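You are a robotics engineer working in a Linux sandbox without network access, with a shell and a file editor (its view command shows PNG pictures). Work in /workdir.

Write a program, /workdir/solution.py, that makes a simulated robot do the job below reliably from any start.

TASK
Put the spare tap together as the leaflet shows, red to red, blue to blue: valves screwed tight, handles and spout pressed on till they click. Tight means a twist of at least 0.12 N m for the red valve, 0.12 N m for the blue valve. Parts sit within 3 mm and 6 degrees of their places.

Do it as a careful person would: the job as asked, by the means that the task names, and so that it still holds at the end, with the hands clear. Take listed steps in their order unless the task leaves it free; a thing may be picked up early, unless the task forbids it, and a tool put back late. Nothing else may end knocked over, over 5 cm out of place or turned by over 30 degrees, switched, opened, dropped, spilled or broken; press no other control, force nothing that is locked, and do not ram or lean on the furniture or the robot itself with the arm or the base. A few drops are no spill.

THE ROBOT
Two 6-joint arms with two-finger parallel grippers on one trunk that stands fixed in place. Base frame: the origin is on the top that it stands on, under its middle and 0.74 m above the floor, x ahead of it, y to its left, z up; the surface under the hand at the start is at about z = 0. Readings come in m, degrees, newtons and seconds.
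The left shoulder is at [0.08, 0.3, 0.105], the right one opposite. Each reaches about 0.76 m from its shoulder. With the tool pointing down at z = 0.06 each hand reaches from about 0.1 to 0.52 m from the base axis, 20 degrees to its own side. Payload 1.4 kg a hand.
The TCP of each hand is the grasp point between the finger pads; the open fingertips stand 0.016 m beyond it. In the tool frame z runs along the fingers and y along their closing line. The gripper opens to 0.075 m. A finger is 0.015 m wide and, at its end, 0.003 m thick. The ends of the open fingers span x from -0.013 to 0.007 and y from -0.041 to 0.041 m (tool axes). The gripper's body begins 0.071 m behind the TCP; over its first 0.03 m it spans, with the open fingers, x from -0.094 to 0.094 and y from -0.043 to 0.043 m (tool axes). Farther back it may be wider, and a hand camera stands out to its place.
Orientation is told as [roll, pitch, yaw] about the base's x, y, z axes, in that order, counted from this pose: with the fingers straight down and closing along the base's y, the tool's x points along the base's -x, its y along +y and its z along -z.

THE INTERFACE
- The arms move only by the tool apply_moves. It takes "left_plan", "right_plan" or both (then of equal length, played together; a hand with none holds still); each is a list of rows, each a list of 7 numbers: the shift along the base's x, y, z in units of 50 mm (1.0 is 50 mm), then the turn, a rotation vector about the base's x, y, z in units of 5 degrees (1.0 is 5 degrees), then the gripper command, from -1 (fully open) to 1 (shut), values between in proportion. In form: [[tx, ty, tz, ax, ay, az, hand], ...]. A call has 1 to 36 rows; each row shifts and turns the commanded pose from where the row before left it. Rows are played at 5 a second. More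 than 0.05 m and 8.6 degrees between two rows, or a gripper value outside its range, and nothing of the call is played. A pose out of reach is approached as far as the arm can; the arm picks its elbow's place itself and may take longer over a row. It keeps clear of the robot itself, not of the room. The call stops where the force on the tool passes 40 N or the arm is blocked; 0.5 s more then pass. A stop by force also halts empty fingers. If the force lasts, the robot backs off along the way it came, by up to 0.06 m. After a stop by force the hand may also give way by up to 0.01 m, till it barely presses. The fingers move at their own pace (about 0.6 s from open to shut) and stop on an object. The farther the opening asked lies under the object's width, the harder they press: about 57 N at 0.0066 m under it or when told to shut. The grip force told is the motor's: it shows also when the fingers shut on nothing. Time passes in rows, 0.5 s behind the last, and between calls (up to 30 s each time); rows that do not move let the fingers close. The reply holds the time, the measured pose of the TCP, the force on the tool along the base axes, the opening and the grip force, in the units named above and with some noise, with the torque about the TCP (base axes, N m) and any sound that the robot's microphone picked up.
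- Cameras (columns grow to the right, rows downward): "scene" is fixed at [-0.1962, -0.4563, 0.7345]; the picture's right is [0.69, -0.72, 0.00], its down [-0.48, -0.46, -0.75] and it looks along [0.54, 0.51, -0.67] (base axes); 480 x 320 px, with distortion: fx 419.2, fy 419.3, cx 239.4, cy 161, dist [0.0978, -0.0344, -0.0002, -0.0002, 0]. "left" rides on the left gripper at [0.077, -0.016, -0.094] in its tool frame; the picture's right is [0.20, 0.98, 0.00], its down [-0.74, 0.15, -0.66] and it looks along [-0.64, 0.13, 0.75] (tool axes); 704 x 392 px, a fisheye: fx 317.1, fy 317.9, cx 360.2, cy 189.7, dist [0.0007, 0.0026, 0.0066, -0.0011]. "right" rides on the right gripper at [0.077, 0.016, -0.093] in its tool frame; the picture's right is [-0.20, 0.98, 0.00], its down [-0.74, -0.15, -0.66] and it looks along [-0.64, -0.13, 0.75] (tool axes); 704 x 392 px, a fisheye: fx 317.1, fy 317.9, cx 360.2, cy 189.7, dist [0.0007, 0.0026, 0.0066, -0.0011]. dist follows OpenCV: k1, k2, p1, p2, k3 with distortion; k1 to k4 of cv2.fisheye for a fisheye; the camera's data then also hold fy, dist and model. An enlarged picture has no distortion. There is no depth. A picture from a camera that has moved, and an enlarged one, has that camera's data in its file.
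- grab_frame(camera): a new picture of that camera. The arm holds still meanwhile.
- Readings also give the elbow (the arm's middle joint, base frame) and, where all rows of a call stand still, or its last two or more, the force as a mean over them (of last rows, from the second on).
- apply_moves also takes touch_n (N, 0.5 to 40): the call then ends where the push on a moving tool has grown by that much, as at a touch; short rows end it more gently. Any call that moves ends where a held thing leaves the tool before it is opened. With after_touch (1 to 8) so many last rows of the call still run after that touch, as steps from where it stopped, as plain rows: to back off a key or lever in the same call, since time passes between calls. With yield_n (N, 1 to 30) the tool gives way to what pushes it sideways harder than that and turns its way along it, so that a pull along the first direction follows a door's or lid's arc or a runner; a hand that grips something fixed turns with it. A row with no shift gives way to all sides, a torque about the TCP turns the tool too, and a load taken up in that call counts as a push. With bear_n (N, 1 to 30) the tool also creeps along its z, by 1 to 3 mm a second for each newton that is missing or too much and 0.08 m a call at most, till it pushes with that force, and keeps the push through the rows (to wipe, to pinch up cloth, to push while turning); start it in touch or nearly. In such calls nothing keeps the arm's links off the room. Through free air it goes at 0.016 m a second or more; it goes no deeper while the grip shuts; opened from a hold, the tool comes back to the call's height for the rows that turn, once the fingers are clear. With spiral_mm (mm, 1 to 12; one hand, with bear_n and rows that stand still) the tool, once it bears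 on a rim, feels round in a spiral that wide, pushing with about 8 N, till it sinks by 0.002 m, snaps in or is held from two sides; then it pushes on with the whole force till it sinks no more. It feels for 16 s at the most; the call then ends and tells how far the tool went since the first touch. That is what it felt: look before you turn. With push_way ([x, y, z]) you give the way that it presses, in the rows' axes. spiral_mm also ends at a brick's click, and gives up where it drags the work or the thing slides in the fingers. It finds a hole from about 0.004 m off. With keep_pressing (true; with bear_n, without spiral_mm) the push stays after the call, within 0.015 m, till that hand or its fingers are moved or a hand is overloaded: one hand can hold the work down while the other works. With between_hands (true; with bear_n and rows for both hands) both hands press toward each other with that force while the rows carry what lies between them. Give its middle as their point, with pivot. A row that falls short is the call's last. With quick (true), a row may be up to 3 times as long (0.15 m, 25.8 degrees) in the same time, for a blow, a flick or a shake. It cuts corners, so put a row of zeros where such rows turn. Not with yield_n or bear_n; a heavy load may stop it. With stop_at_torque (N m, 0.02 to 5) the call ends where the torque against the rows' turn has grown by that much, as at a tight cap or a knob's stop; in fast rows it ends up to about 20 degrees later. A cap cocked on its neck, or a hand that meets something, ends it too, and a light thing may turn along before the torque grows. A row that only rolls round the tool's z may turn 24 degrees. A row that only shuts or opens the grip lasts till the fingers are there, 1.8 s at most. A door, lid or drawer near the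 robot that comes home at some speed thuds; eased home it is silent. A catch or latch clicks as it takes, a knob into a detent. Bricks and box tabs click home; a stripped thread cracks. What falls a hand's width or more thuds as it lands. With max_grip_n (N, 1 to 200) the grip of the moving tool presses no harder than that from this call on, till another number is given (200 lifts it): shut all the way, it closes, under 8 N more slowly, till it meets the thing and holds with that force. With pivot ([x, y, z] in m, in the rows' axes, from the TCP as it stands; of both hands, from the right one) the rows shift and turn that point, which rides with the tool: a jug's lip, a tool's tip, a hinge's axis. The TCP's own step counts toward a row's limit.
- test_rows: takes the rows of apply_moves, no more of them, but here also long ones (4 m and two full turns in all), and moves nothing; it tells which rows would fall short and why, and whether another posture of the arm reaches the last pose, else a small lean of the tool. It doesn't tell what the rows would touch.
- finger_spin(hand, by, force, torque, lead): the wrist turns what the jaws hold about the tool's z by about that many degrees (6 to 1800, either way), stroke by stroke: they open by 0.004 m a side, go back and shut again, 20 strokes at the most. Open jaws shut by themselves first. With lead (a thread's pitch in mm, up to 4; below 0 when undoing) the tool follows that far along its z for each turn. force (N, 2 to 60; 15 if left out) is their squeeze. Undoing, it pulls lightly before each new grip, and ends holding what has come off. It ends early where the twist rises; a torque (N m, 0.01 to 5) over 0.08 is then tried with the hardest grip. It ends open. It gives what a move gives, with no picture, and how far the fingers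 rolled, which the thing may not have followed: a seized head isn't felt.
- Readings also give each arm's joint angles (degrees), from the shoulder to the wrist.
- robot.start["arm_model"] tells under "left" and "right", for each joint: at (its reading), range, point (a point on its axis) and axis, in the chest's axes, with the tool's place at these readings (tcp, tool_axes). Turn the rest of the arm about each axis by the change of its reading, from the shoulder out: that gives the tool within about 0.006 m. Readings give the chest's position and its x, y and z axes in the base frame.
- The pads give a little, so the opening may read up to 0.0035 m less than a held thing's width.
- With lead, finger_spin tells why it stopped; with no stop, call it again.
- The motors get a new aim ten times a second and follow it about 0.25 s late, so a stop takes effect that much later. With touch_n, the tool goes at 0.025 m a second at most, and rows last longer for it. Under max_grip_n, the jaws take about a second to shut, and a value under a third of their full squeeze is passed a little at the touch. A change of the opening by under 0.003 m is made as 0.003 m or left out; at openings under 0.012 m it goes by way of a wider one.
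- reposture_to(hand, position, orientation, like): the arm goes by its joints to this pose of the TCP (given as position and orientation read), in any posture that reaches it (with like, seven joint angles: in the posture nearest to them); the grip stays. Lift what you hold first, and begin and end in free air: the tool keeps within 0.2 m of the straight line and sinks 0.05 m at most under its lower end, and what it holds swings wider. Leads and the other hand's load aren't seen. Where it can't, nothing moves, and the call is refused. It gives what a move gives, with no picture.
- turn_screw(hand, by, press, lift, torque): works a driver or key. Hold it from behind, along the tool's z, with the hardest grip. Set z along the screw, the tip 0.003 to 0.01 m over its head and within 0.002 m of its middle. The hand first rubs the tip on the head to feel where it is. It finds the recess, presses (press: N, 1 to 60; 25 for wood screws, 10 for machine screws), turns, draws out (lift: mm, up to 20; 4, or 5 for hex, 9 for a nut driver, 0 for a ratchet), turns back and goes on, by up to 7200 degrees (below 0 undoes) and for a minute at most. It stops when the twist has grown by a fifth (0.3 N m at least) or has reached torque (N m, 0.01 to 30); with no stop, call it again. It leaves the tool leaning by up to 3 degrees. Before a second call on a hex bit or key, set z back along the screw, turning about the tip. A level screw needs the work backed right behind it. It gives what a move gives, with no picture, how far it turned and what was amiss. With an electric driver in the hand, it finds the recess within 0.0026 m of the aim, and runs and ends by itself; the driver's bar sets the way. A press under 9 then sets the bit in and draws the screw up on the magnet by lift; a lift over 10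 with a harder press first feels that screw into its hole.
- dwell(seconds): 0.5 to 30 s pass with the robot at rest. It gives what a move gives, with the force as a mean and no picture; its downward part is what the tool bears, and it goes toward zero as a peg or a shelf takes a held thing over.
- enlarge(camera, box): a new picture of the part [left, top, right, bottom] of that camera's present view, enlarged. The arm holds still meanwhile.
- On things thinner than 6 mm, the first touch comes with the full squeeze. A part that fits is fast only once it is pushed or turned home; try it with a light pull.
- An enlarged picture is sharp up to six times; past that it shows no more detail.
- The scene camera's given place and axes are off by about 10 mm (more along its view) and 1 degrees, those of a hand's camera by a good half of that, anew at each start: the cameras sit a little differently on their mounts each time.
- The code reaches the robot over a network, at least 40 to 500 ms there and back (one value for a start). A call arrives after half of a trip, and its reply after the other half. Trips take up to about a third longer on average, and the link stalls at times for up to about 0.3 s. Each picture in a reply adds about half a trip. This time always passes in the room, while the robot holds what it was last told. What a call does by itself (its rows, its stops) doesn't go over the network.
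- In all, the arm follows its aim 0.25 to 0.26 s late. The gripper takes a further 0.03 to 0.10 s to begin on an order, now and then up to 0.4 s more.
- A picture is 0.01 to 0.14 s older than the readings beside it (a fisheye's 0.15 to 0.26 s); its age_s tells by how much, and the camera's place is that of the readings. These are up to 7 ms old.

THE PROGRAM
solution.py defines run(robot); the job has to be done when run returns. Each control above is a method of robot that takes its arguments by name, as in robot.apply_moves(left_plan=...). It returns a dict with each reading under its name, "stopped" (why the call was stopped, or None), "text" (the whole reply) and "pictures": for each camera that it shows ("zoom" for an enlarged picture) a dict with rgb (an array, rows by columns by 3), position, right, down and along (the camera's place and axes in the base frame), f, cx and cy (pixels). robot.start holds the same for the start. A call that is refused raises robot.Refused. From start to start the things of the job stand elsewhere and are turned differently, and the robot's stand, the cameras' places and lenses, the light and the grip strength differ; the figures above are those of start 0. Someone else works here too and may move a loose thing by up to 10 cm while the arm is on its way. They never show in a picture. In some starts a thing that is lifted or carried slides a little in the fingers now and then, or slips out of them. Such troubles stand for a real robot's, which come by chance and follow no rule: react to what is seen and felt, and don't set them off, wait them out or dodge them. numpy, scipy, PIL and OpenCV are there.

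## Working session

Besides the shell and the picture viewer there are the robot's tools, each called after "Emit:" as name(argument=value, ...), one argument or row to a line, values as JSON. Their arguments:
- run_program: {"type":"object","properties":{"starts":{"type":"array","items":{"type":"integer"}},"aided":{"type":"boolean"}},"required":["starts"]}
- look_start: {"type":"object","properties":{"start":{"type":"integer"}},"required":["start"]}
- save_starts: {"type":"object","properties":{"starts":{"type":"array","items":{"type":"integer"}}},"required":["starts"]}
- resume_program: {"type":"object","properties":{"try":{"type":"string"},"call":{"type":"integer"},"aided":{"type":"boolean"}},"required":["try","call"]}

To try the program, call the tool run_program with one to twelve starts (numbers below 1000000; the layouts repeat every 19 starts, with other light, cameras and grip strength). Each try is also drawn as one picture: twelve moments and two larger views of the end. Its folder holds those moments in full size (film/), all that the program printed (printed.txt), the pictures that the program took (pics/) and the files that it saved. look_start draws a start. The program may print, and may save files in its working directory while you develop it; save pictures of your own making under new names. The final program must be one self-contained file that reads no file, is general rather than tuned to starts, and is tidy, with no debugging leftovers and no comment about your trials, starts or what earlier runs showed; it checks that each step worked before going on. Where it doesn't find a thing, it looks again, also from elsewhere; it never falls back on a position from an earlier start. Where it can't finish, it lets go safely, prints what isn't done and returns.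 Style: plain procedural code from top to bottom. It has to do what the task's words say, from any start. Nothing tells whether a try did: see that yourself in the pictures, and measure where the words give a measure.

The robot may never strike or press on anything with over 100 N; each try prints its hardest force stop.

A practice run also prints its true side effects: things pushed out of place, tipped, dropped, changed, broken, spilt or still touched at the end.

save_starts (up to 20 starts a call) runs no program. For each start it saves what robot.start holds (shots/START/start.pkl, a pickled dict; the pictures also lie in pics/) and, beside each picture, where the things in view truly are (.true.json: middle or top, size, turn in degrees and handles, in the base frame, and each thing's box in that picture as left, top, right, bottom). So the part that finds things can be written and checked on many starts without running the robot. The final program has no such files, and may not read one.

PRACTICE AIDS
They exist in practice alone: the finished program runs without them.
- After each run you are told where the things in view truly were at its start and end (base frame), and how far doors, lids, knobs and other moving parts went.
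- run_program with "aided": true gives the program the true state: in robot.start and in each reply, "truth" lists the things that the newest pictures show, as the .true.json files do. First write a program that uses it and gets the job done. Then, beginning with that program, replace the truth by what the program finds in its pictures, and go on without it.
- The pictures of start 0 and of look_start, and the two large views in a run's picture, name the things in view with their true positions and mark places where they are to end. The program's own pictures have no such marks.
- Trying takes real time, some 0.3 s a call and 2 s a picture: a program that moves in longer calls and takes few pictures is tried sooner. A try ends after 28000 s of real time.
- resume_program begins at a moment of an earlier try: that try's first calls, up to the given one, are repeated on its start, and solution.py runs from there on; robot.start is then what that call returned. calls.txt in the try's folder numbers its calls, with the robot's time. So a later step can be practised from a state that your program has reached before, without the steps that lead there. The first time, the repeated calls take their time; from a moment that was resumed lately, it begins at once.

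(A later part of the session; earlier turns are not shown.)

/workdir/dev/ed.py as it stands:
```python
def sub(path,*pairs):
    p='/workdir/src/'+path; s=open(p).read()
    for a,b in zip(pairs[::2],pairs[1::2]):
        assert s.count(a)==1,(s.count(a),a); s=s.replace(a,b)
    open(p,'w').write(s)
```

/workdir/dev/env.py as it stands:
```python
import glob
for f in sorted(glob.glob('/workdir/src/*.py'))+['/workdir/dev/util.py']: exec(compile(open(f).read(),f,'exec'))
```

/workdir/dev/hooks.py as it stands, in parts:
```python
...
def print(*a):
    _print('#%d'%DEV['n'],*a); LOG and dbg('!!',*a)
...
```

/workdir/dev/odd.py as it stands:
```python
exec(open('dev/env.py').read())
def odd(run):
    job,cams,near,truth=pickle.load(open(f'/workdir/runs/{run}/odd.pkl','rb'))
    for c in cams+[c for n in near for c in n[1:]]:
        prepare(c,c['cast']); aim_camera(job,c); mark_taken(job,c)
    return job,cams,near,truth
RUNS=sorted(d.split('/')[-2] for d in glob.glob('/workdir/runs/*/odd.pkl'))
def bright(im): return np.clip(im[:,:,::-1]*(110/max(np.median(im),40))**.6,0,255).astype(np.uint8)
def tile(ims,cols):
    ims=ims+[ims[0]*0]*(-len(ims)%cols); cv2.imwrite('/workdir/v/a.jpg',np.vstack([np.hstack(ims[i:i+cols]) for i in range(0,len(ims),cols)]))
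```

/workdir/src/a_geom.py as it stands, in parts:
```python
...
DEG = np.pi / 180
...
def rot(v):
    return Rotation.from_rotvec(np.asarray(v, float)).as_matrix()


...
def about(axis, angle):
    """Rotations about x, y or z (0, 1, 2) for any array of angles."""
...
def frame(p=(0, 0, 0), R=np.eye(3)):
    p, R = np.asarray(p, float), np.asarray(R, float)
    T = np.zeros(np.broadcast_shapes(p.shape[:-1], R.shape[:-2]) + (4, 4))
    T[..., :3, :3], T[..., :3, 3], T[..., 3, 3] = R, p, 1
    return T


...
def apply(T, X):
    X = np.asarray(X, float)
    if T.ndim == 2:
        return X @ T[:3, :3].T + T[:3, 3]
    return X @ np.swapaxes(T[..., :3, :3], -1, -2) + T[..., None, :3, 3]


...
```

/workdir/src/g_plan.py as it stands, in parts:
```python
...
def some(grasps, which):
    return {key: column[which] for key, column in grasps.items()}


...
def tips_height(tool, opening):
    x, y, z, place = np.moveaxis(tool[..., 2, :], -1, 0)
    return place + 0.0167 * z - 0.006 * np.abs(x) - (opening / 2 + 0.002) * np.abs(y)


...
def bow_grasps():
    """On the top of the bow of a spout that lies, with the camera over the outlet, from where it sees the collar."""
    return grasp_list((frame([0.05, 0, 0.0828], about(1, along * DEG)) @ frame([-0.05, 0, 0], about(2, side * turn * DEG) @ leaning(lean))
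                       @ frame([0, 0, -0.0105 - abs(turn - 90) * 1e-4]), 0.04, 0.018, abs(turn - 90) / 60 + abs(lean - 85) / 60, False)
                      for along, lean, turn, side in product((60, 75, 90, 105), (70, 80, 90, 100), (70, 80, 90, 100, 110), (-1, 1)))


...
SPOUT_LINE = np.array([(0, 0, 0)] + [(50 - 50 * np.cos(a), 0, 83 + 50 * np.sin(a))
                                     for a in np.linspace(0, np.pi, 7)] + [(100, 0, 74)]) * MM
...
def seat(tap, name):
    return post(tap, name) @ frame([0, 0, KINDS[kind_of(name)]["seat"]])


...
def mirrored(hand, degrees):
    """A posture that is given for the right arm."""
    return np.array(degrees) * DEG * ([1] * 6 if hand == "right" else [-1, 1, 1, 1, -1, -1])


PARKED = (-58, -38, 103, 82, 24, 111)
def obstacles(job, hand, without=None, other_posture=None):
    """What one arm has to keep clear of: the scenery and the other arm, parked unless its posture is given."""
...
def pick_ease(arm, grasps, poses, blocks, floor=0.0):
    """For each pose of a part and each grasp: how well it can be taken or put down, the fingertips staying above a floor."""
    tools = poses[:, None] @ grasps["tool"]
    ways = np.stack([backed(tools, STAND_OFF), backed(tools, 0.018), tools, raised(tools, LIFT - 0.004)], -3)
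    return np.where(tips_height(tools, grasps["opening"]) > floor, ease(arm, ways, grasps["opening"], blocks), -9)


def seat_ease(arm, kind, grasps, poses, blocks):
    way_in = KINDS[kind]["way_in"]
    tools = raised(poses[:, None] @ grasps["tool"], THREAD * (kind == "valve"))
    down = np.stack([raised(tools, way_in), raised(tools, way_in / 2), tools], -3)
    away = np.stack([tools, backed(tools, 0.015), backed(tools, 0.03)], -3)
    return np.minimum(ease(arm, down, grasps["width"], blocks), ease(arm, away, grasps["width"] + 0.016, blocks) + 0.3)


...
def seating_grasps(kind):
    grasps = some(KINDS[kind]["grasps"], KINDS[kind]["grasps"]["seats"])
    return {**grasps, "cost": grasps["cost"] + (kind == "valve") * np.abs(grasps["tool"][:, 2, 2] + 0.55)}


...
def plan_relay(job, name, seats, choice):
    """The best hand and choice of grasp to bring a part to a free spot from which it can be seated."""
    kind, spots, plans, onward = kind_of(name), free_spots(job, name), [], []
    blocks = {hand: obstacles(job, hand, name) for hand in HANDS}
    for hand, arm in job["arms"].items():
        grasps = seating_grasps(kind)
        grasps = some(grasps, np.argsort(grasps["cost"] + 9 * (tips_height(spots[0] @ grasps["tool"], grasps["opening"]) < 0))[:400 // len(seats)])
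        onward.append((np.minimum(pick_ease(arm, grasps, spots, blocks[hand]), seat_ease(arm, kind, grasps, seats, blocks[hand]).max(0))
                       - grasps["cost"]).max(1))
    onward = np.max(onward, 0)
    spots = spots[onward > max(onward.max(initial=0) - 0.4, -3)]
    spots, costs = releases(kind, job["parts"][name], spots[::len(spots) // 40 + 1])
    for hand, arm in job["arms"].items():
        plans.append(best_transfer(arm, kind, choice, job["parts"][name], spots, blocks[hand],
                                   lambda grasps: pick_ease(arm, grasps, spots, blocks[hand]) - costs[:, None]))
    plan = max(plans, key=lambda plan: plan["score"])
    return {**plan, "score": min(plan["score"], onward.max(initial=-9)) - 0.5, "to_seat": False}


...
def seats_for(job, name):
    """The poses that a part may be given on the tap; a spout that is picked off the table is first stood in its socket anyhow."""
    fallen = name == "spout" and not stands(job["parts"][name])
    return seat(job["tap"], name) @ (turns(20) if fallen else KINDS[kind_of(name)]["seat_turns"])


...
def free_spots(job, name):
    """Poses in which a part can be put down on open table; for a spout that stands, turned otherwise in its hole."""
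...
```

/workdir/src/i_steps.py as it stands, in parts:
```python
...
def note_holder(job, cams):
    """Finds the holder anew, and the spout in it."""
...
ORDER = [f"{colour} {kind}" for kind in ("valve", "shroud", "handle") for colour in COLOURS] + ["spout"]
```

```bash
cd /workdir && cat /tmp/a.py; echo ------; cat dev/exp13.py; echo -----; cat dev/hooks.py; echo ----; cat dev/exp6.py; echo ---; cat dev/t47.py
```

```text
exec(open('dev/odd.py').read())
job,cams,_,_=odd('035_start22'); note_holder(job,cams)
for a in job['arms'].values(): a['q']=mirrored(a['hand'],PARKED)
for n in ORDER[:-1]: job['parts'][n]=seat(job['tap'],n)
S=job['parts']['spout']
P=S[:3,3]; S=frame(P,rot(np.array([.21,-.97,0])*3*DEG)@S[:3,:3]@about(2,-14*DEG)); print(apply(S,SPOUT_LINE)[:,2]*1e3); job['parts']['spout']=S
arm=job['arms']['right']; G=bow_grasps(); B=obstacles(job,'right','spout')
pk=pick_ease(arm,G,S[None],B,lowest_point('spout',S))[0]; c=[c for c in cams if c['hand']=='right'][0]
def cam_at(W,gap):
    v={**c,'T':W@arm['mount']}; v['hidden']=v['blind']|hand_mask(v,W,gap); return v
for k in np.argsort(G['cost']-pk)[:14]:
    T=G['tool'][k]; W=S@T; v=cam_at(W,.018); X=apply(job['things']['holder'],edges_in(v,HOLDER,job['things']['holder'])[0])
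    print('%.2f %.2f'%(pk[k],G['cost'][k]),T[:3,3]*1e3,'toolz',W[:3,2],'x',W[:3,0],(motor_posture(arm,W)/DEG).round(),len(X),X[:,2].max(initial=0).round(3),round(in_view(v,SPOUT,S),2))
for it in range(3):
    p=plan_transfer(job,'spout'); print({k:v for k,v in p.items() if np.ndim(v)==0},p['tool'][:3,3],p['end'][:3]); job['parts']['spout']=p['end']
------


def run(robot):
    if 'BLOB' in globals(): job,x=restore(robot,BLOB)
    else:
        job=new_job(robot); survey(job); locate(job,'spout')
        plan=plan_transfer(job,'spout'); dbg({k:v for k,v in plan.items() if np.ndim(v)==0},plan['tool'][:3],plan['end'][:3])
        grip(job,'spout',plan); mark(job,'gripped',hand=plan['hand']); x={'hand':plan['hand']}
    arm=job['arms'][x['hand']]
    dbg(sticks_in(job['things']['holder'],job['parts']['spout']),truly('valve holder'),truly('swan spout'))
    slide_out(job,arm); lift(job,arm,LIFT)
-----
# ---- development hooks
import pickle,time,os
np.set_printoptions(precision=2,suppress=True,linewidth=200)
SC=np.array([1e3]*3+[1/DEG]*3); DEV={'n':0,'k':0,'cams':[],'t':0,'states':{}}
_call=call
def call(job,control,**a):
    DEV['job']=job
    r=_call(job,control,**a); DEV['n']+=1; DEV['t']=r.get('time',DEV['t']); DEV['last']=r
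    if r.get('truth'): DEV['truth']=r['truth']
    if control not in('grab_frame','enlarge'):
        txt=' '.join(l for l in r['text'].split('\n') if 'stops so far' not in l and not l.startswith(('left_','right_','chest','time','left joints allow','right joints allow'))).replace('; the commanded pose is now the measured one','')
        if txt.strip() or 'bear_n' in a:
            h=a.get('hand') or ('left' if 'left_plan' in a else 'right')
            dbg('   #%d %s %s F %s gap %s | %s'%(DEV['n'],h,{k:v for k,v in a.items() if not k.endswith('_plan') and k!='push_way'},r.get(h+'_wrist_force'),r.get(h+'_finger_gap'),txt[:400]))
    return r
LOG=open('log.txt','w') if __name__!='solution' else None
_print=print
def dbg(*a):
    _print(*a,file=LOG,flush=True) if LOG else _print(*a)
def print(*a):
    _print('#%d'%DEV['n'],*a); LOG and dbg('!!',*a)
np.set_printoptions(legacy='1.25')
def model_name(m):
    return next((n for n in('TAP','VALVE','SHROUD','HANDLE','SPOUT','HOLDER') if globals()[n] is m),'other').lower()
def show(cam,model,T,quality,T0,axes):
    im=cam['rgb'][:,:,::-1].copy(); n=model_name(model)
    im=np.clip(im*(110/max(np.median(im),40))**.6,0,255).astype(np.uint8)
    X,D=edges_in(cam,model,T,4)
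    for u in project(cam,apply(T,X)): cv2.circle(im,(int(round(u[0])),int(round(u[1]))),0,(0,255,0),-1)
    DEV['k']+=1; cv2.imwrite('d%03d_%03d_%s.jpg'%(DEV['k'],DEV['n'],n),im,[cv2.IMWRITE_JPEG_QUALITY,93])
    dbg('   d%03d fit %s q=%.2f n=%d moved'%(DEV['k'],n,quality if np.ndim(quality)==0 else -1,len(X)),(untwist(inv(axes)@T@inv(T0)@axes)*SC).round(1))
    DEV['cams'].append(dict(name=n,k=DEV['k'],T=T,T0=T0,axes=axes,q=quality,cam={k:cam[k] for k in('rgb','f','c','fisheye','dist','hand','q','slack','gap','T','tool','cast','screen') if k in cam}))
def mark(job,tag,**extra):
    """saves the state so that resume_program can go on from here"""
    dbg('== mark',tag,'call',DEV['n'],'t',DEV['t'])
    pickle.dump(({k:v for k,v in job.items() if k!='robot'},extra,DEV['n']),open('state_%s.pkl'%tag,'wb'))
def restore(robot,blob):
    import base64,zlib
    job,extra,n=pickle.loads(zlib.decompress(base64.b64decode(blob))); job['robot']=robot; DEV['n']=n; note_readings(job,robot.start); DEV['job']=job
    return job,extra
def dev_save():
    job=DEV['job']; pickle.dump(({k:v for k,v in job.items() if k!='robot'},DEV['cams'][-150:]),open('dev.pkl','wb'))
_run=run
def run(robot):
    try: _run(robot)
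    finally: dev_save()
def truly(name):
    return next(((np.round(np.array(t['centre'])*1e3).tolist(),t['yaw'],t['tilt']) for t in DEV.get('truth',[]) if t['name']==name),None)
----


def run(robot):
    if 'BLOB' in globals():
        job,x=restore(robot,BLOB); job.setdefault('fallen',set())
        for a in job['arms'].values(): a.setdefault('failed',[])
    else:
        job=new_job(robot); survey(job); job['done']=[]
        dbg({k:(T[:3,3]*1e3).round() for k,T in job['parts'].items()})
    for name in ORDER:
        if name not in job['done']:
            mark(job,name.replace(' ','_'))
            if not fit_part(job,name): print('NOT DONE',name); break
            job['done'].append(name)
    clear_hands(job)
    print('DONE',len(job['done']))
---
exec(open('dev/odd.py').read())
job,cams,_,_=odd(sys.argv[1]); note_holder(job,cams); print(job['parts']['spout'],job['things']['holder'])
for a in job['arms'].values(): a['q']=mirrored(a['hand'],PARKED)
job['parts']['red valve']=on_its_side(.205,-.733,float(sys.argv[2])*DEG)
for n in ORDER:
    txt=''
    for it in range(3):
        try: p=plan_transfer(job,n)
        except Trouble: txt+='FAIL'; break
        G=p['tool']; txt+='%s%+.0f%s:%.1f'%(p['hand'][0].upper(),np.arccos(-G[2,2])/DEG*np.sign(G[2,0]),'w%.0f/%.0f'%(p['width']*1e3,p['opening']*1e3) if 'valve' in n else 'z%.0f'%(G[2,3]*1e3) if n=='spout' else '',p['score'])+('' if p['to_seat'] else '>%s'%(p['end'][:2,3]*1e3).round())
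        job['parts'][n]=p['end']
        if p['to_seat']: break
    if n=='spout': print(p['end'],p['tool'])
    job['parts'][n]=seat(job['tap'],n); print(n,txt)
```

```bash
cd /workdir && sed -n 290,415p src/i_steps.py
```

```text
    round_about = [box((0, 0, 0), [0.9 * KINDS[kind]["radius"] / MM] * 3)], frame(point)
    zoom = look_closer(job, cam, *round_about)
    second = hover(job, name, point, [cam["T"][:3, 3]])
    cams, zooms = [aim_camera(job, cam), second], [aim_camera(job, zoom), look_closer(job, second, *round_about)]
    guesses = spout_guesses(cams, point) if kind == "spout" else (T for cam in cams for T in resting_guesses(job, cam, name, point))
    quality, T = likeliest(job, cams, zooms, name, hunches + list(guesses))
    return quality, raised(T, -lowest_point(kind, T)) if lowest_point(kind, T) < 0.003 else T


def search_near(job, cam, name, point):
    """How surely a part is near a point, as it was last seen or in any other way, and its pose."""
    kind = kind_of(name)
    near = 0.04 + KINDS[kind]["radius"]
    hunches = [T for T in last_seen_or_leads(job, cam, name) if norm(middle_of(name, T) - point) < near]
    if hunches and name not in job["fallen"]:
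        best = max(hunches, key=lambda T: match(job, cam, name, T, measuring_axes(name, T), LEEWAY[kind], 24, KINDS[kind]["rolls"])[1])
        if measure_loose(job, cam, name, best, 1.5):
            return 1.0, job["parts"][name]
    centres = [middle_of(name, T) for T in hunches if T[2, 3] > 0.05] + busy_places(job, [cam], name)
    centres = sorted(centres, key=lambda p: norm(p - point))[:1] + [middle_of(name, T) for T in hunches[1:]]
    centres = [p for p in centres if norm(p - point) < near]
    return recognise(job, cam, name, centres[0], hunches) if centres else (0.0, None)


def locate(job, name):
    """Finds a part from close by: where it was last seen, near there, or wherever a new survey shows something.

    The more places have been searched, the less clear the best sighting so far has to be."""
    def likely_places(cams, count):
        for p in [middle_of(name, T) for T in leads(job, cams, name)] + busy_places(job, cams, name)[:count]:
            if all(norm((p - other)[:2]) > 0.025 for other in searched + places):
                places.append(p)

    places = [middle_of(name, job["parts"][name])] if name in job["parts"] else []
    searched, rounds, best = [], [SURVEY, OUTSKIRTS], (0.0, None)
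    for _ in range(16):
        while rounds and not places:
            likely_places(look_round(job, rounds.pop(0)), 5)
        if not places:
            break
        searched.append(places.pop(0))
        try:
            cam = hover(job, name, searched[-1])
            best = max(best, search_near(job, cam, name, searched[-1]), key=lambda sighting: sighting[0])
            if best[0] > max(0.46 - 0.025 * len(searched), 0.34):
                job["parts"][name] = best[1]
                job["fallen"].discard(name)
                return check_neighbours(job, aim_camera(job, cam), name)
            likely_places([cam], 2 * (len(searched) < 3))
        except Trouble as trouble:
            searched.pop()
            print(f"{name}: {trouble}")
    raise Lost(f"the {name} is nowhere to be seen")


OUTSKIRTS = ((-57, -9, 80, 62, 17, 115), (-110, -40, 112, 82, 45, 90))


# ---------------------------------------------------------------- taking a part and putting it down

def grip(job, name, plan):
    """Comes up to a part, looking at it on the way, and shuts the fingers on it."""
    arm = make_way(job, plan["hand"])
    grasp = inv(job["parts"][name]) @ plan["start"] @ plan["tool"]
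    stand_off = backed(job["parts"][name] @ grasp, STAND_OFF)
    arm["failed"].append(job["parts"][name] @ grasp)
    set_opening(job, arm, plan["opening"])
    travel(job, arm, motor_posture(arm, stand_off))
    try:
        for distance in (0.018, 0.0):
            if not measure_loose(job, look(job, arm), name, job["parts"][name]):
                raise Trouble(f"the {name} isn't where it was")
            settle_at(job, arm, backed(job["parts"][name] @ grasp, distance))
        set_opening(job, arm, 0.0, max_grip_n=200)
        dbg("gap", arm["gap"], plan["width"], arm["force"])
        if abs(arm["gap"] - plan["width"]) > min(0.0065, plan["width"] / 2):
            raise Trouble(f"the fingers missed the {name}")
    except Trouble:
        set_opening(job, arm, plan["opening"])
        glide(job, arm, stand_off, rest=2)
        raise
    arm.update(load=name, held=inv(plan["tool"]), failed=[])
    return arm


def lift(job, arm, height):
    glide(job, arm, raised(tool_of(arm), height), 0.3, 2)
    measure_held(job, arm, look(job, arm))


def holder_rise(job, cam, hole, height):
    """How far the holder has come up with the spout, which is lifted out of its hole by that height."""
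    view, body = screened(job, cam, "holder"), frame([0.07, 0, -0.027])
    fits = [refit(view, HOLDER, T @ body, T, (3, 3, 3, 2, 2, 5), 12)
            for T in (hole @ frame([0, 0, rise], about(1, rise / 0.17)) for rise in np.linspace(0, height, 4))]
    dbg("holder rise", [(round(f[1], 2), round((f[0] @ inv(body))[2, 3] / MM - 27)) for f in fits])
    rises = [((T @ inv(body))[2, 3] - 0.027, quality) for T, quality, _ in fits]
    return max(rises, key=lambda pair: pair[1] + 0.08 * (pair[0] < 0.008))[0]


def draw_out(job, arm):
    """Eases the spout out of its hole, leaning toward the holder's far end: else the holder jams on the spigot and comes along."""
    measure_held(job, arm, look(job, arm))
    spout = tool_of(arm) @ arm["held"]
    along = np.arctan2(*(job["things"]["holder"] - spout)[1::-1, 3])
    hole = flat(*apply(spout, [0, 0, -0.008])[:2], along, 0.027)
    upright = frame([0, 0, 0.008]) @ inv(hole) @ flat(*hole[:2, 3], yaw_of(spout), spout[2, 3]) @ inv(arm["held"])
    height = 0.0
    for sideways in (0, 2, -2, 3.5, -3.5, 0):
        leaning_tool = hole @ frame([0, 0, -0.008], about(0, sideways * DEG) @ about(1, 2.5 * DEG)) @ upright
        rise = 0.0
        while rise < 0.008:
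            if height > 0.03:
                return
            for step in np.arange(0, 0.0181, 0.003):
                glide(job, arm, raised(leaning_tool, height + step), 0.2, 2)
            height += step
            rise = holder_rise(job, look(job, arm), hole, height)
        height = max(height - rise, 0)
        glide(job, arm, raised(leaning_tool, height), 0.2, 2)
    let_go(job, arm, spout)
    raise Trouble("the spout sticks in its holder")


def follow_holder(job, cam, guesses):
    """Notes the pose of the toppled holder, which is near one of these."""
```

```bash
cd /workdir && cat src/h_act.py && sed -n 150,234p src/f_find.py
```

```text
# ---------------------------------------------------------------- moving

def read_pose(reply, hand):
    R = Rotation.from_euler("xyz", reply[hand + "_orientation"], degrees=True).as_matrix()
    return frame(reply[hand + "_position"], R @ DOWN)


def new_job(robot):
    job = {"robot": robot, "arms": {}, "things": {}, "parts": {}, "on_tap": set(), "clicked": set(), "fallen": set()}
    for hand in HANDS:
        tool = read_pose(robot.start, hand)
        job["arms"][hand] = {"hand": hand, "errors": USUAL_ERRORS, "sightings": [], "q": inverse(hand, tool), "slack": np.zeros(6),
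                             "mount": inv(tool) @ camera_of(robot.start["pictures"][hand])["T"], "opening": OPEN, "load": None,
                             "failed": []}
    note_readings(job, robot.start)
    return job


def note_readings(job, reply):
    for hand, arm in job["arms"].items():
        q = inverse(hand, read_pose(reply, hand))
        arm["slack"] = np.clip(arm["slack"] + (q - arm["q"]) / max(arm["errors"][10], 0.1 * DEG), -1, 1)
        arm.update(q=q, gap=reply[hand + "_finger_gap"], force=np.array(reply[hand + "_wrist_force"]))


def call(job, control, **arguments):
    try:
        reply = getattr(job["robot"], control)(**arguments)
    except job["robot"].Refused as refusal:
        raise Trouble(f"{control} was refused: {refusal}")
    if "left_position" in reply:
        note_readings(job, reply)
    return reply


def tool_of(arm):
    return true_tool(arm["hand"], arm["errors"], arm["q"], arm["slack"])


def play(job, paths, pace=1.0, rest=0, **options):
    """Leads the arms through close sequences of postures."""
    plans = {}
    for hand, path in paths.items():
        arm = job["arms"][hand]
        plans[hand] = rows_through(forward(hand, np.vstack([arm["q"], path])), 1 - 2 * arm["opening"] / OPEN, pace)
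    count = max(map(len, plans.values())) + rest
    for first in range(0, count, 36):
        rows = {hand + "_plan": (plan + [[0.0] * 6 + plan[-1][6:]] * (count - len(plan)))[first:first + 36] for hand, plan in plans.items()}
        reply = call(job, "apply_moves", **rows, **options)
        if reply["stopped"]:
            return reply
    for hand, path in paths.items():
        arm = job["arms"][hand]
        for left_to_go in arm["q"] - path:
            arm["slack"] = np.where(np.abs(left_to_go) > 1.5 * DEG, np.sign(left_to_go), arm["slack"])
    return reply


def follow(job, arm, tools, pace, rest=0, **options):
    """Leads a hand through a close sequence of true tool frames, the first being where it is."""
    q = motor_posture(arm, tools)
    slack = np.clip(arm["slack"] + (q[1:] - q[0]) / (0.05 * DEG), -1, 1)
    return play(job, {arm["hand"]: q[1:] + arm["errors"][10] * slack}, pace, rest, **options)


def glide(job, arm, T, pace=0.4, rest=0, **options):
    """Moves a hand straight to where it is truly at T."""
    start = tool_of(arm)
    t = np.linspace(0, 1, int(apart(start, T) / 0.004 + norm(untwist(inv(start) @ T)[3:]) / (2 * DEG)) + 2)[:, None]
    R = rot(t * rvec(T[:3, :3] @ start[:3, :3].T)) @ start[:3, :3]
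    return follow(job, arm, frame(start[:3, 3] + t * (T[:3, 3] - start[:3, 3]), R), pace, rest, **options)


def press(job, arm, force, rows, **options):
    """Lets a hand creep straight down till it pushes with that force."""
    ends = forward(arm["hand"], motor_posture(arm, np.array([tool_of(arm), raised(tool_of(arm), -0.01)])))
    way = [float(v) for v in unit(ends[1, :3, 3] - ends[0, :3, 3])]
    still = [[0.0] * 6 + [1 - 2 * arm["opening"] / OPEN]] * rows
    return call(job, "apply_moves", **{arm["hand"] + "_plan": still}, bear_n=force, push_way=way, **options)


GIVE = np.array([0.25, 0.25, 0.35, 5.5, 5.5, 5.5]) * DEG


def bear_down(job, arm, force):
    """Winds each soft joint up by its share, so that the hand pushes down harder by that force, and no more to the side."""
    levers = (forward(arm["hand"], arm["q"] + 1e-4 * np.eye(6)) - forward(arm["hand"], arm["q"]))[:, 2, 3] / 1e-4
    return play(job, {arm["hand"]: between(arm["q"], arm["q"] - force * levers * GIVE)[1:]}, 0.12, 3)


def settle_at(job, arm, T, within=0.0007):
    """Glides to T, and again while the readings show that the hand has stopped short."""
    for _ in range(4):
        if glide(job, arm, T, rest=2)["stopped"] or apart(tool_of(arm), T) > 0.009:
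            raise Trouble(f"the {arm['hand']} hand met something")
        if apart(tool_of(arm), T) < within:
            break


def set_opening(job, arm, opening, **options):
    arm["opening"] = min(opening, OPEN)
    return call(job, "apply_moves", **{arm["hand"] + "_plan": [[0.0] * 6 + [1 - 2 * arm["opening"] / OPEN]] * 2}, **options)


def load_balls(arm):
    if arm["load"] is None:
        return hand_balls(arm["hand"], max(arm["gap"], arm["opening"]))
    balls = KINDS[kind_of(arm["load"])]["balls"]
    return hand_balls(arm["hand"], arm["gap"], np.c_[apply(arm["held"], balls[:, :3]), balls[:, 3]])


def travel(job, arm, q):
    """Takes an arm round all known obstacles to a posture, the slower the nearer it is to them."""
    for _ in range(2):
        blocks = obstacles(job, arm["hand"], arm["load"], job["arms"][other_hand(arm["hand"])]["q"])
        corners = find_path(arm, arm["q"], q, load_balls(arm), blocks)
        path = np.vstack([between(a, b, 2 * DEG)[1:] for a, b in zip(corners[:-1], corners[1:])])
        pace = np.interp(clearance(arm, path, load_balls(arm), blocks), (0.015, 0.06), (0.3, 0.8))
        reply = play(job, {arm["hand"]: path}, pace, 3)
        if reply["stopped"]:
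            raise Trouble(f"the {arm['hand']} arm was stopped on its way: {reply['stopped']}")
        if np.abs(arm["q"] - q).max() < 4 * DEG:
            return
    raise Trouble(f"the {arm['hand']} arm didn't get where it should")


def make_way(job, hand):
    """Parks the other arm, and gives this one."""
    other = job["arms"][other_hand(hand)]
    if np.abs(other["q"] - mirrored(other["hand"], PARKED)).max() > 6 * DEG:
        travel(job, other, mirrored(other["hand"], PARKED))
    return job["arms"][hand]


# ---------------------------------------------------------------- looking

def look(job, arm):
    reply = call(job, "grab_frame", camera=arm["hand"])
    cam = prepare(camera_of(reply["pictures"][arm["hand"]]))
    cam.update({key: arm[key] for key in ("hand", "q", "slack", "gap")})
    aim_camera(job, cam)
    if "tap" in job:
        mark_taken(job, cam)
    return cam


def look_closer(job, cam, model, T):
    """An enlarged picture of a shape that is in the hand camera's present view."""
    uv = project(cam, apply(T, outline(model, apply(inv(T), cam["T"][:3, 3]), 0.004)[0]))
    size = min(np.ptp(uv, axis=0).max() + 50, 300)
    corner = np.clip((uv.min(0) + uv.max(0) - size) / 2, 0, np.array(cam["hidden"].shape[::-1]) - size)
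    reply = call(job, "enlarge", camera=cam["hand"], box=[int(v) for v in np.r_[corner, corner + size]])
    zoom = camera_of(reply["pictures"]["zoom"])
    zoom = {**zoom, "rgb": cv2.resize(zoom["rgb"], None, fx=0.75, fy=0.75, interpolation=cv2.INTER_AREA),
            "f": zoom["f"] * 0.75, "c": (zoom["c"] + 0.5) * 0.75 - 0.5}
    zoom = prepare(zoom, cam["cast"])
    zoom.update({key: cam[key] for key in ("hand", "q", "slack", "gap")})
    return aim_camera(job, zoom)


def screened(job, cam, without):
    """A picture that knows which things other than one may hide what lies behind them."""
    solids = placed(TAP, job["tap"]) if without != "tap" else []
    if "holder" in job["things"] and without != "holder":
        solids = solids + placed(HOLDER[:1], job["things"]["holder"])
    arm = job["arms"][cam["hand"]]
    for name, T in job["parts"].items():
        if name != without:
            solids = solids + placed(KINDS[kind_of(name)]["model"], cam["tool"] @ arm["held"] if name == arm["load"] else T)
    return {**cam, "screen": solids}


def refit(cam, model, T, axes, spread, reach, first=(0, 0, 0)):
    """Fits a shape that is near T; spread (mm, degrees) tells how it may have moved along and about the axes."""
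    local = inv(axes) @ T
    model, spread = placed(model, local), np.array(spread) * np.repeat([MM, DEG], 3)
    fitted, quality, H = fit([cam], model, slide(cam, model, shifted(axes, first), reach)[1], spread, prior=axes)
    return fitted @ local, quality, H


def sight_tap(job, cam):
    """The tap's pose in this picture, or None; a good sighting also improves the arm's calibration."""
    view = screened(job, cam, "tap")
    if len(edges_in(view, TAP, job["tap"])[0]) < 110:
        return None
    T, quality, H = refit(view, TAP, job["tap"], job["tap"], (10, 10, 10, 2, 2, 2), 24)
    show(view, TAP, T, quality, job["tap"], job["tap"])
    if quality < 0.45:
        return None
    note_sighting(job, cam, T, H)
    seen = inv(cam["T"]) @ T
    calibrate(job)
    return aim_camera(job, cam)["T"] @ seen


def viewpoint(job, arm, point, distance=0.2, unlike=()):
    """The best posture in which a hand's camera looks at a point, from another side than those in unlike, and its merit."""
    tilt, heading, roll = (v.ravel() * DEG for v in np.meshgrid((5, 15, 25, 35, 45), range(0, 360, 30), range(0, 360, 20)))
    R = about(2, heading) @ about(1, np.pi - tilt) @ about(2, roll)
    tools = frame(point - distance * R[..., 2], R @ about(0, -8 * DEG)) @ inv(arm["mount"])
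    blocks = obstacles(job, arm["hand"])
    q = motor_posture(arm, tools)
    ok = joint_room(q) > 3 * DEG
    if not ok.any():
        return None, -9
    q, way, tilt = q[ok], -R[ok, :, 2], tilt[ok]
    room = clearance(arm, q, hand_balls(arm["hand"], OPEN), blocks)
    sight = room_to(blocks, point + way[:, None] * np.arange(0.06, distance, 0.01)[:, None], 0.0)
    merit = np.minimum(room / 0.03, 1) + np.minimum(sight / 0.03, 1) - tilt - 0.1 * np.abs(q - arm["q"]).max(1) - 9 * (room < 0.015)
    for eye in unlike:
        merit -= 2 * np.maximum(1 - angle_between(way, eye - point) / (35 * DEG), 0)
    return q[merit.argmax()], merit.max()
        poses = np.resize(poses[np.argsort(-fitness(poses))[:int(300 * spread)]], poses.shape)
    return poses[:4]


def find_toppled_holder(job, cams):
    """The pose of a holder that stands on an end or a side, or leans, or None: its outline covers the wood that nothing else accounts for."""
    half, cells = HOLDER[0]["half"], [(np.arange(n) + 0.5) * 2 / n - 1 for n in (10, 4, 2)]
    axes, skin = zip(*((k, p) for k in range(3) for p in product(*cells[:k], (-1, 1), *cells[k + 1:])))
    skin, normals, corners = half * skin, np.diag((10, 4, 2) / half)[list(axes)], half * list(product((-1, 1), repeat=3))
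    known = placed(TAP[:1], job["tap"]) + (placed(FILTER_BLOCK, job["things"]["kit"]) if "kit" in job["things"] else [])
    maps = [(cam, (is_wood(cam) * 2.0 - 1) * ~(cam["hidden"] | cam["taken"] | model_mask(cam, known, np.eye(4), 12))) for cam in cams]
    maps = [(cam, cv2.GaussianBlur(wood, (0, 0), 3)) for cam, wood in maps]
    maps = [(cam, wood) for cam, wood in maps if (wood > 0.8).sum() > 600]

    def fitness(poses):
        covered = 0
        for cam, wood in maps:
            sight, uv = (inv(poses) @ cam["T"][:, 3])[:, None, :3] - skin, project(cam, apply(poses, skin))
            covered += (np.abs((sight * normals).sum(-1)) / norm(sight, axis=-1) ** 3 * sample(wood, uv) * shows(cam, uv)).sum(1)
        return covered

    tried = []
    for (cam, wood), axis in product(maps, (0, 1)):
        places = on_level(cam, CHANCE.choice(np.argwhere(wood.T > 0.8), 3000), 0.1)
        middle = breed(frame(places, about(2, CHANCE.random(3000) * np.pi) @ about(axis, 90 * DEG)), corners, (0, 0), fitness)[0]
        for view, _ in maps:
            T, quality, _ = fit_anyhow(view, HOLDER[:1], middle @ inv(HOLDER[0]["T"]), 12)
            low = apply(T @ HOLDER[0]["T"], corners)[:, 2].min()
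            tried.append((quality * in_view(view, HOLDER[:1], T) ** 0.5 - 5 * abs(low), raised(T, -low)))
    quality, T = max(tried, key=lambda pair: pair[0], default=(0, None))
    return T if quality > 0.4 else None


ON_TABLE = [0.02, 0.02, 0.003, 0.7 * DEG, 0.7 * DEG, 8 * DEG]


def find_leaflet(cams):
    """The pose of the leaflet's easel: paper that is lighter and warmer than what lies round it."""
    rim = [(0, y, 0, 1) for y in np.linspace(-0.19, 0.19, 10)]
    rim += [(s, side * 0.209, -side, 0) for side in (-1, 1) for s in np.linspace(0.02, 0.2, 6)]
    slope = np.array([0.5, 0, 0.866])
    edge, inward = (np.array([s * slope + [0, y, 0] for s, y in pairs])
                    for pairs in ([r[:2] for r in rim], [(r[3], r[2]) for r in rim]))
    T = flat(*np.meshgrid(np.arange(0.36, 0.58, 0.008), np.arange(-0.45, 0.5, 0.008), np.arange(-9, 10, 3) * DEG)).reshape(-1, 4, 4)
    score = 0
    for cam in cams:
        paper = cv2.dilate(cam["light"] + 2 * np.minimum(cam["yellow"], 0.12), np.ones((3, 3)))
        a, b = (project(cam, apply(T, edge + s * inward)) for s in (0.008, -0.012))
        score += (np.clip(sample(paper, a) - sample(paper, b), -0.3, 0.3) * (shows(cam, a) & shows(cam, b))).sum(1)
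    return on_table(fit(cams, LEAFLET, T[score.argmax()], ON_TABLE, (7, 5, 3))[0])


SPOUT_HOLE = frame([-0.07, 0, 0.027])


def flipped(holder):
    """The four poses of the holder that fill the same room."""
    return holder @ HOLDER[0]["T"] @ frame(R=[np.eye(3), *(about(axis, np.pi) for axis in range(3))]) @ inv(HOLDER[0]["T"])


def find_spout(cams, holder):
    """The spout that sticks in the hole at one end of its holder; where that has toppled, the outlet hangs down to the table."""
    poses = (flipped(holder)[:, None] @ SPOUT_HOLE @ turns(10)).reshape(-1, 4, 4)
    outlets = apply(poses, SPOUT_LINE[-1:])[:, 0, 2]
    poses = poses[(outlets > 0) & (outlets < outlets[outlets > 0].min() + 0.02)]
    cams = [{**cam, "screen": placed(HOLDER[:1], holder) * (not stands(holder))} for cam in cams if in_view(cam, HOLDER, holder) > 0.4]
    scores = [sum(slide(cam, SPOUT, T, 6 if stands(holder) else 12)[0] ** 2 for cam in cams) for T in poses]
    T, quality, _ = fit(cams, SPOUT, poses[np.argmax(scores)], [0.005, 0.005, 0.002, 2 * DEG, 2 * DEG, 8 * DEG], (5, 3.5, 2.5))
    return T, quality


def fixtures(job):
    """Obstacles for the tap, the holder and the other job's kit."""
    things, blocks = job["things"], [block(job["tap"], TAP_BOARD)]
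    if "holder" in things:
        blocks.append(block(things["holder"] @ HOLDER[0]["T"], HOLDER[0]["half"], 0.0, 0.008 * (not stands(things["holder"]))))
    if "kit" in things:
        blocks += [block(things["kit"] @ flat(*at), half) for at, half in KIT]
    return blocks


KIT = [((0, 0), (0.075, 0.035, 0.027)), ((-0.04, 0), (0.012, 0.012, 0.063)), ((-0.13, 0), (0.016, 0.016, 0.023)),
       ((0.027, -0.032, 60 * DEG), (0.046, 0.013, 0.17)), ((0.05, 0.375), (0.21, 0.3, 0.105)), ((0.25, 0.26), (0.12, 0.3, 0.27))]
```

```bash
cd /workdir && cat > /tmp/b.py <<'E'
exec(open('dev/odd.py').read())
job,cams,_,_=odd('035_start22'); note_holder(job,cams)
for a in job['arms'].values(): a['q']=mirrored(a['hand'],PARKED)
for n in ORDER[:-1]: job['parts'][n]=seat(job['tap'],n)
S=job['parts']['spout']
P=S[:3,3]; S=frame(P,rot(np.array([.21,-.97,0])*3*DEG)@S[:3,:3]@about(2,-14*DEG)); print(apply(S,SPOUT_LINE)[:,2]*1e3); job['parts']['spout']=S
print(S, job['tap'])
name=kind='spout'; seats=seats_for(job,name); spots=free_spots(job,name); print(len(spots), spots[0])
for hand,arm in job['arms'].items():
    B=obstacles(job,hand,name); g=seating_grasps(kind); th=tips_height(spots[0]@g['tool'],g['opening'])
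    g=some(g,th>0); print(hand,len(g['cost']))
    se=seat_ease(arm,kind,g,seats,B); pk=pick_ease(arm,g,spots,B)
    print('seat',se.max(0).round(1)); print('pick',pk.max(0).round(1))
    on=(np.minimum(pk,se.max(0))-g['cost']).max(1); print('onward',np.sort(on)[::-1][:20],(on>-3).sum())
    G=bow_grasps(); print('tips',(tips_height(spots[0]@G['tool'],G['opening'])*1e3).round(1)[:50])
    put=pick_ease(arm,G,spots,B); print('put',put.max(), (put.max(1)>1).sum(), ((put.max(1)>1)&(on>0)).sum())
E
time python3 /tmp/b.py
```

```text
[33.94 17.19 11.71  6.83  3.85  3.58  6.09 10.7  12.51]
[[-0.23  0.18  0.96  0.23]
 [ 0.97  0.11  0.21 -0.41]
 [-0.06  0.98 -0.2   0.03]
 [ 0.    0.    0.    1.  ]] [[ 1.   -0.04  0.    0.29]
 [ 0.04  1.    0.   -0.11]
 [ 0.    0.    1.    0.  ]
 [ 0.    0.    0.    1.  ]]
348 [[ 0.   -0.    1.    0.29]
 [ 1.    0.    0.   -0.52]
 [-0.    1.    0.    0.01]
 [ 0.    0.    0.    1.  ]]
left 217
seat [ 1.3  1.3  2.   1.3  2.   1.3  1.6  2.   1.6  2.   1.6  2.   1.6  1.7  2.   1.7  2.   1.7  2.   1.7  2.   2.   2.   2.   2.   2.   2.   1.6  1.6  1.7  1.6  1.7  1.6  2.   1.8  2.   1.8  2.   1.8
  2.   2.   2.   2.   2.   2.   2.   1.7  2.   1.7  2.   1.7  2.   1.7 -9.  -9.  -9.  -9.   1.7 -9.   1.7 -9.   2.   1.8  2.   1.8  2.   1.8  2.   2.   2.   2.   2.   2.   2.  -9.  -9.  -9.   1.6
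 -9.   1.7 -9.   1.7 -9.   2.   2.   2.   2.   2.   2.   2.   2.   2.   2.   2.   2.   2.   2.   2.   1.7  2.   1.6  1.6  2.   1.7  2.   1.8 -1.8  2.  -8.7 -8.7  2.  -1.8  1.8  1.5 -8.7  2.  -8.7
 -8.7  2.  -8.7  1.5  2.   2.   2.   1.6  1.6  2.   2.   2.   2.   1.8  2.   1.6  1.6  2.   1.8  2.   1.5 -1.9  2.  -8.7 -8.7  2.  -1.9  1.5 -0.4 -1.7  2.  -8.7 -8.7  2.  -1.7 -0.4  2.   2.   2.
  2.   2.   2.   2.   2.   2.   1.9  2.   2.   2.   2.   1.9  2.   1.4  1.5  2.   1.5  1.5  2.   1.5  1.4 -1.8  0.8  2.  -0.9 -0.9  2.   0.8 -1.8  2.   1.8  2.   2.   2.   2.   1.8  2.   2.   2.
  2.   2.   2.   2.   2.   2.   1.7 -2.   2.   2.   2.   2.  -2.   1.7  0.9 -8.7  2.   1.7  1.7  2.  -8.7  0.9]
pick [-9.  -9.  -9.  -9.  -9.  -9.  -9.  -9.  -9.  -9.  -9.  -9.  -9.  -9.  -9.  -9.  -9.  -9.  -9.  -9.  -9.  -9.  -9.  -9.  -9.  -9.  -9.  -9.  -9.  -9.  -9.  -9.  -9.  -9.  -9.  -9.  -9.  -9.  -9.
 -9.  -9.  -9.  -9.  -9.  -9.  -9.  -9.  -9.  -9.  -9.  -9.  -9.  -9.  -9.  -9.  -9.  -9.  -9.  -9.  -9.  -9.  -9.  -9.  -9.  -9.  -9.  -9.  -9.  -9.  -9.  -9.  -9.  -9.  -9.  -9.  -9.  -9.  -9.
 -9.  -9.  -9.  -9.  -9.  -9.  -9.  -9.  -9.  -9.  -9.  -9.  -9.   1.5 -9.   1.9 -9.   2.  -9.  -9.  -9.   2.  -9.   2.  -9.   2.  -9.  -9.  -9.   2.  -9.   2.  -9.   2.  -9.  -9.  -9.   2.  -9.
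  2.  -9.   2.  -9.  -9.  -9.   1.5 -9.   1.9 -9.   2.  -9.  -9.  -9.   2.  -9.   2.  -9.   2.  -9.  -9.  -9.   2.  -9.   2.  -9.   2.  -9.  -9.  -9.   2.  -9.   2.  -9.   2.  -9.  -9.  -9.   1.5
 -9.   1.9 -9.   2.  -9.  -9.  -9.   2.  -9.   2.  -9.   2.  -9.  -9.  -9.   2.  -9.   2.  -9.   2.  -9.  -9.  -9.   2.  -9.   2.  -9.   2.  -9.  -9.  -9.   1.5 -9.   1.9 -9.   2.  -9.  -9.  -9.
  2.  -9.   2.  -9.   2.  -9.  -9.  -9.   2.  -9.   2.  -9.   2.  -9.  -9.  -9.   2.  -9.   2.  -9.   2.  -9. ]
onward [1. 1. 1. 1. 1. 1. 1. 1. 1. 1. 1. 1. 1. 1. 1. 1. 1. 1. 1. 1.] 120
tips [ 8.4  0.9 13.1  3.4 17.9  6.2 13.1  3.4  8.4  0.9  9.5  1.7 14.3  4.2 19.2  7.  14.3  4.2  9.5  1.7 10.5  2.6 15.4  5.2 20.3  7.9 15.4  5.2 10.5  2.6  9.5  1.7 14.3  4.2 19.2  7.  14.3  4.2  9.5
  1.7  8.4  0.9 13.1  3.4 17.9  6.2 13.1  3.4  8.4  0.9]
put 2.0 187 95
right 217
seat [2.  2.  2.  2.  2.  2.  2.  2.  2.  2.  2.  2.  2.  2.  2.  2.  2.  2.  2.  2.  2.  2.  2.  2.  2.  2.  2.  2.  2.  2.  2.  2.  2.  2.  2.  2.  2.  2.  2.  2.  2.  2.  2.  2.  2.  2.  2.  2.  2.
 2.  2.  2.  2.  1.9 2.  1.9 2.  2.  2.  2.  2.  2.  2.  2.  2.  2.  2.  2.  2.  2.  2.  2.  2.  2.  1.8 1.9 2.  2.  2.  2.  2.  2.  2.  2.  2.  2.  2.  2.  2.  2.  2.  2.  2.  2.  2.  2.  2.  2.
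 2.  2.  2.  2.  2.  2.  2.  2.  2.  2.  2.  2.  2.  2.  2.  2.  2.  2.  2.  2.  2.  2.  2.  2.  2.  2.  2.  2.  2.  2.  2.  2.  2.  2.  2.  2.  2.  2.  2.  2.  2.  2.  2.  2.  2.  2.  2.  2.  2.
 2.  2.  2.  2.  2.  2.  2.  2.  2.  2.  2.  2.  2.  2.  2.  2.  2.  2.  2.  2.  2.  2.  2.  2.  2.  2.  2.  2.  2.  2.  2.  2.  2.  2.  2.  2.  2.  2.  2.  2.  2.  2.  2.  2.  2.  2.  2.  2.  2.
 2.  2.  2.  2.  2.  2.  2.  2.  2.  2.  2.  2.  2.  2.  2.  2.  2.  2.  2.  2.  2. ]
pick [-9.  -9.  -9.  -9.  -9.  -9.  -9.  -9.  -9.  -9.  -9.  -9.  -9.  -9.  -9.  -9.  -9.  -9.  -9.  -9.  -9.  -9.  -9.  -9.  -9.  -9.  -9.  -9.  -9.  -9.  -9.  -9.  -9.  -9.  -9.  -9.  -9.  -9.  -9.
 -9.  -9.  -9.  -9.  -9.  -9.  -9.  -9.  -9.  -9.  -9.  -9.  -9.  -9.  -9.  -9.  -9.  -9.  -9.  -9.  -9.  -9.  -9.  -9.  -9.  -9.  -9.  -9.  -9.  -9.  -9.  -9.  -9.  -9.  -9.  -9.  -9.  -9.  -9.
 -9.  -9.  -9.  -9.  -9.  -9.  -9.  -9.  -9.  -9.  -9.  -9.  -9.   2.  -9.   1.9 -9.   1.5 -9.  -9.  -9.   2.  -9.   2.  -9.   2.  -9.  -9.  -9.   2.  -9.   2.  -9.   2.  -9.  -9.  -9.   2.  -9.
  2.  -9.   2.  -9.  -9.  -9.   2.  -9.   1.9 -9.   1.5 -9.  -9.  -9.   2.  -9.   2.  -9.   2.  -9.  -9.  -9.   2.  -9.   2.  -9.   2.  -9.  -9.  -9.   2.  -9.   2.  -9.   2.  -9.  -9.  -9.   2.
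 -9.   1.9 -9.   1.5 -9.  -9.  -9.   2.  -9.   2.  -9.   2.  -9.  -9.  -9.   2.  -9.   2.  -9.   2.  -9.  -9.  -9.   2.  -9.   2.  -9.   2.  -9.  -9.  -9.   2.  -9.   1.9 -9.   1.5 -9.  -9.  -9.
  2.  -9.   2.  -9.   2.  -9.  -9.  -9.   2.  -9.   2.  -9.   2.  -9.  -9.  -9.   2.  -9.   2.  -9.   2.  -9. ]
onward [1. 1. 1. 1. 1. 1. 1. 1. 1. 1. 1. 1. 1. 1. 1. 1. 1. 1. 1. 1.] 182
tips [ 8.4  0.9 13.1  3.4 17.9  6.2 13.1  3.4  8.4  0.9  9.5  1.7 14.3  4.2 19.2  7.  14.3  4.2  9.5  1.7 10.5  2.6 15.4  5.2 20.3  7.9 15.4  5.2 10.5  2.6  9.5  1.7 14.3  4.2 19.2  7.  14.3  4.2  9.5
  1.7  8.4  0.9 13.1  3.4 17.9  6.2 13.1  3.4  8.4  0.9]
put 2.0 259 143
real	0m15.681s
user	0m15.285s
sys	0m0.591s
```

```bash
cd /workdir && python3 - <<'E'
exec(open('dev/ed.py').read())
sub('g_plan.py','''        grasps = some(grasps, np.argsort(grasps["cost"] + 9 * (tips_height(spots[0] @ grasps["tool"], grasps["opening"]) < 0))[:400 // len(seats)])
''','''        tools = spots[0] @ grasps["tool"]
        grasps = some(grasps, (tips_height(tools, grasps["opening"]) > 0) & (tools[:, 2, 2] < -0.5))
        grasps = some(grasps, np.argsort(grasps["cost"])[:400 // len(seats)])
''')
sub('g_plan.py','''abs(turn - 90) / 60 + abs(lean - 85) / 60, False)
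''','''abs(turn - 90) / 60 + abs(lean - 85) / 60 + abs(along - 95) / 100, False)
''')
E
time python3 /tmp/a.py; sed -n 1,40p dev/t18.py
```

```text
[33.94 17.19 11.71  6.83  3.85  3.58  6.09 10.7  12.51]
2.00 0.30 [ 50.    11.33 130.8 ] toolz [-0.01 -0.07 -1.  ] x [-0.23  0.97 -0.06] [-13.  12. 117.  51.  -4.  64.] 138 0.116 0.65
2.00 0.30 [ 52.    11.15 130.83] toolz [ 0.03 -0.24 -0.97] x [-0.22  0.95 -0.24] [ -8.   9. 120.  48. -13.  69.] 130 0.12 0.72
2.00 0.35 [ 62.42  11.33 129.17] toolz [-0.03 -0.03 -1.  ] x [-0.47  0.88 -0.01] [-12.  14. 115.  53.  -2.  51.] 160 0.115 0.77
2.00 0.43 [ 26.58  10.34 127.01] toolz [-0.23 -0.27 -0.94] x [ 0.25  0.91 -0.32] [-10.  17. 109.  64. -18.  98.] 68 0.131 0.57
2.00 0.43 [ 25.   10.5 126.1] toolz [-0.18 -0.11 -0.98] x [ 0.28  0.95 -0.16] [-16.  16. 111.  62.  -9.  92.] 66 0.124 0.51
2.00 0.45 [ 39.5   11.15 129.71] toolz [-0.01 -0.29 -0.96] x [ 0.03  0.96 -0.29] [ -9.   8. 120.  50. -16.  83.] 87 0.115 0.61
2.00 0.45 [ 37.58  11.33 129.17] toolz [-0.01 -0.11 -0.99] x [ 0.03  0.99 -0.11] [-15.  10. 119.  50.  -6.  77.] 100 0.111 0.53
2.00 0.45 [ 35.3   10.34 130.62] toolz [-0.17  0.07 -0.98] x [0.06 1.   0.06] [-19.  21. 107.  63.   1.  74.] 137 0.138 0.59
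2.00 0.47 [ 48.    11.15 130.83] toolz [-0.05  0.1  -0.99] x [-0.22  0.97  0.11] [-18.  17. 113.  55.   5.  59.] 141 0.116 0.62
2.00 0.52 [ 60.5   11.15 129.71] toolz [-0.11  0.13 -0.99] x [-0.45  0.88  0.16] [-16.  20. 109.  59.   6.  46.] 167 0.11 0.77
2.00 0.60 [ 27.71  11.15 125.4 ] toolz [-0.07 -0.32 -0.94] x [ 0.28  0.9  -0.33] [-10.   8. 120.  53. -19.  97.] 53 0.043 0.47
2.00 0.60 [ 23.42  10.34 125.19] toolz [-0.13  0.06 -0.99] x [0.31 0.95 0.01] [-22.  16. 112.  60.   1.  86.] 67 0.121 0.45
2.00 0.60 [ 28.11   9.87 127.9 ] toolz [-0.27 -0.42 -0.86] x [ 0.2   0.85 -0.48] [ -5.  20. 107.  68. -26. 104.] 74 0.072 0.66
2.00 0.62 [ 35.64  11.15 128.68] toolz [-0.    0.06 -1.  ] x [0.03 1.   0.06] [-20.  12. 117.  52.   3.  71.] 124 0.112 0.47
{'opening': 0.04, 'width': 0.018, 'cost': 0.3, 'seats': False, 'score': 0.5, 'hand': 'right', 'to_seat': False} [0.05 0.01 0.13] [[-1.   -0.    0.    0.48]
 [ 0.   -0.    1.   -0.55]
 [-0.    1.    0.    0.01]]
{'opening': 0.04, 'width': 0.018, 'cost': 1.0, 'seats': True, 'score': 0.650934149601134, 'hand': 'right', 'to_seat': True} [0.   0.01 0.08] [[ 0.14 -0.99  0.    0.29]
 [ 0.99  0.14  0.   -0.11]
 [ 0.    0.    1.    0.08]]
{'opening': 0.046, 'width': 0.018, 'cost': 0.3, 'seats': True, 'score': 1.381271302813685, 'hand': 'right', 'to_seat': True} [-0.   -0.    0.05] [[-1.    0.04  0.    0.29]
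 [-0.04 -1.    0.   -0.11]
 [ 0.    0.    1.    0.08]]
exec(open('dev/env.py').read())
def true_job(s):
    job,cams,tr=pickle.load(open(f'/workdir/v/survey{s}.pkl','rb')); job['parts']={}; job['things']={}
    d={t['name']:t for t in tr}; P=lambda t,o=0:flat(*t['centre'][:2],(t['yaw']+o)*DEG)
    for a in job['arms'].values(): a['errors'][0]=0; a['q']=np.array([-58,-38,103,82,24,111])*DEG*([1]*6 if a['hand']=='right' else [-1,1,1,1,-1,-1])
    return job
def seen_job(s):
    import os
    f=f'v/seen{s}.pkl'
    if os.path.exists(f):
        j=pickle.load(open(f,'rb'))
        for a in j['arms'].values(): a['failed']=[]
        return j
    job,cams,tr=survey(s); job['things']=th={}; job['parts']=p={}
    th['leaflet']=find_leaflet(cams)
    for c in cams: mark_taken(job,c)
    T=find_board(job,cams,HOLDER)
    if T is not None: th['holder']=T; p['spout']=find_spout(cams,T)[0]
    T=find_board(job,cams,FILTER_BLOCK); th['kit']=flat(*T[:2,3],wrap(yaw_of(T),np.pi))
    for k in('valve','handle','shroud'):
        for i,f_ in enumerate(agreed(job,cams,k)[:2]): p[(f_['colour'] or COLOURS[i])+' '+k]=f_['T']
    for a in job['arms'].values(): a['q']=np.array([-58,-38,103,82,24,111])*DEG*([1]*6 if a['hand']=='right' else [-1,1,1,1,-1,-1])
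    pickle.dump(job,open(f,'wb')); return job
if __name__=='__main__':
  for s in map(int,sys.argv[1:]) if sys.argv[1:] else sorted(SURVEYS):
    job=seen_job(s); o=[]; t0=time.time()
    for n in [c+' '+k for k in('valve','shroud','handle') for c in COLOURS]+['spout']:
        if n not in job['parts']: o.append('missing'); continue
        txt=''
        for it in range(3):
            try: p=plan_transfer(job,n)
            except Trouble: txt+='FAIL'; break
            G=p['tool']; txt+='%s%+.0f%s:%.1f'%(p['hand'][0].upper(),np.arccos(-G[2,2])/DEG*np.sign(G[2,0]),'w%.0f/%.0f'%(p['width']*1e3,p['opening']*1e3) if 'valve' in n else 'z%.0f'%(G[2,3]*1e3) if n=='spout' else '',p['score'])+('' if p['to_seat'] else '>')
            job['parts'][n]=p['end']
            if p['to_seat']: break
        job['parts'][n]=seat(job['tap'],n); o.append(txt)
    print(s,' | '.join(o),'%.0fs'%(time.time()-t0),flush=True)
real	0m9.702s
user	0m9.709s
sys	0m0.222s
```

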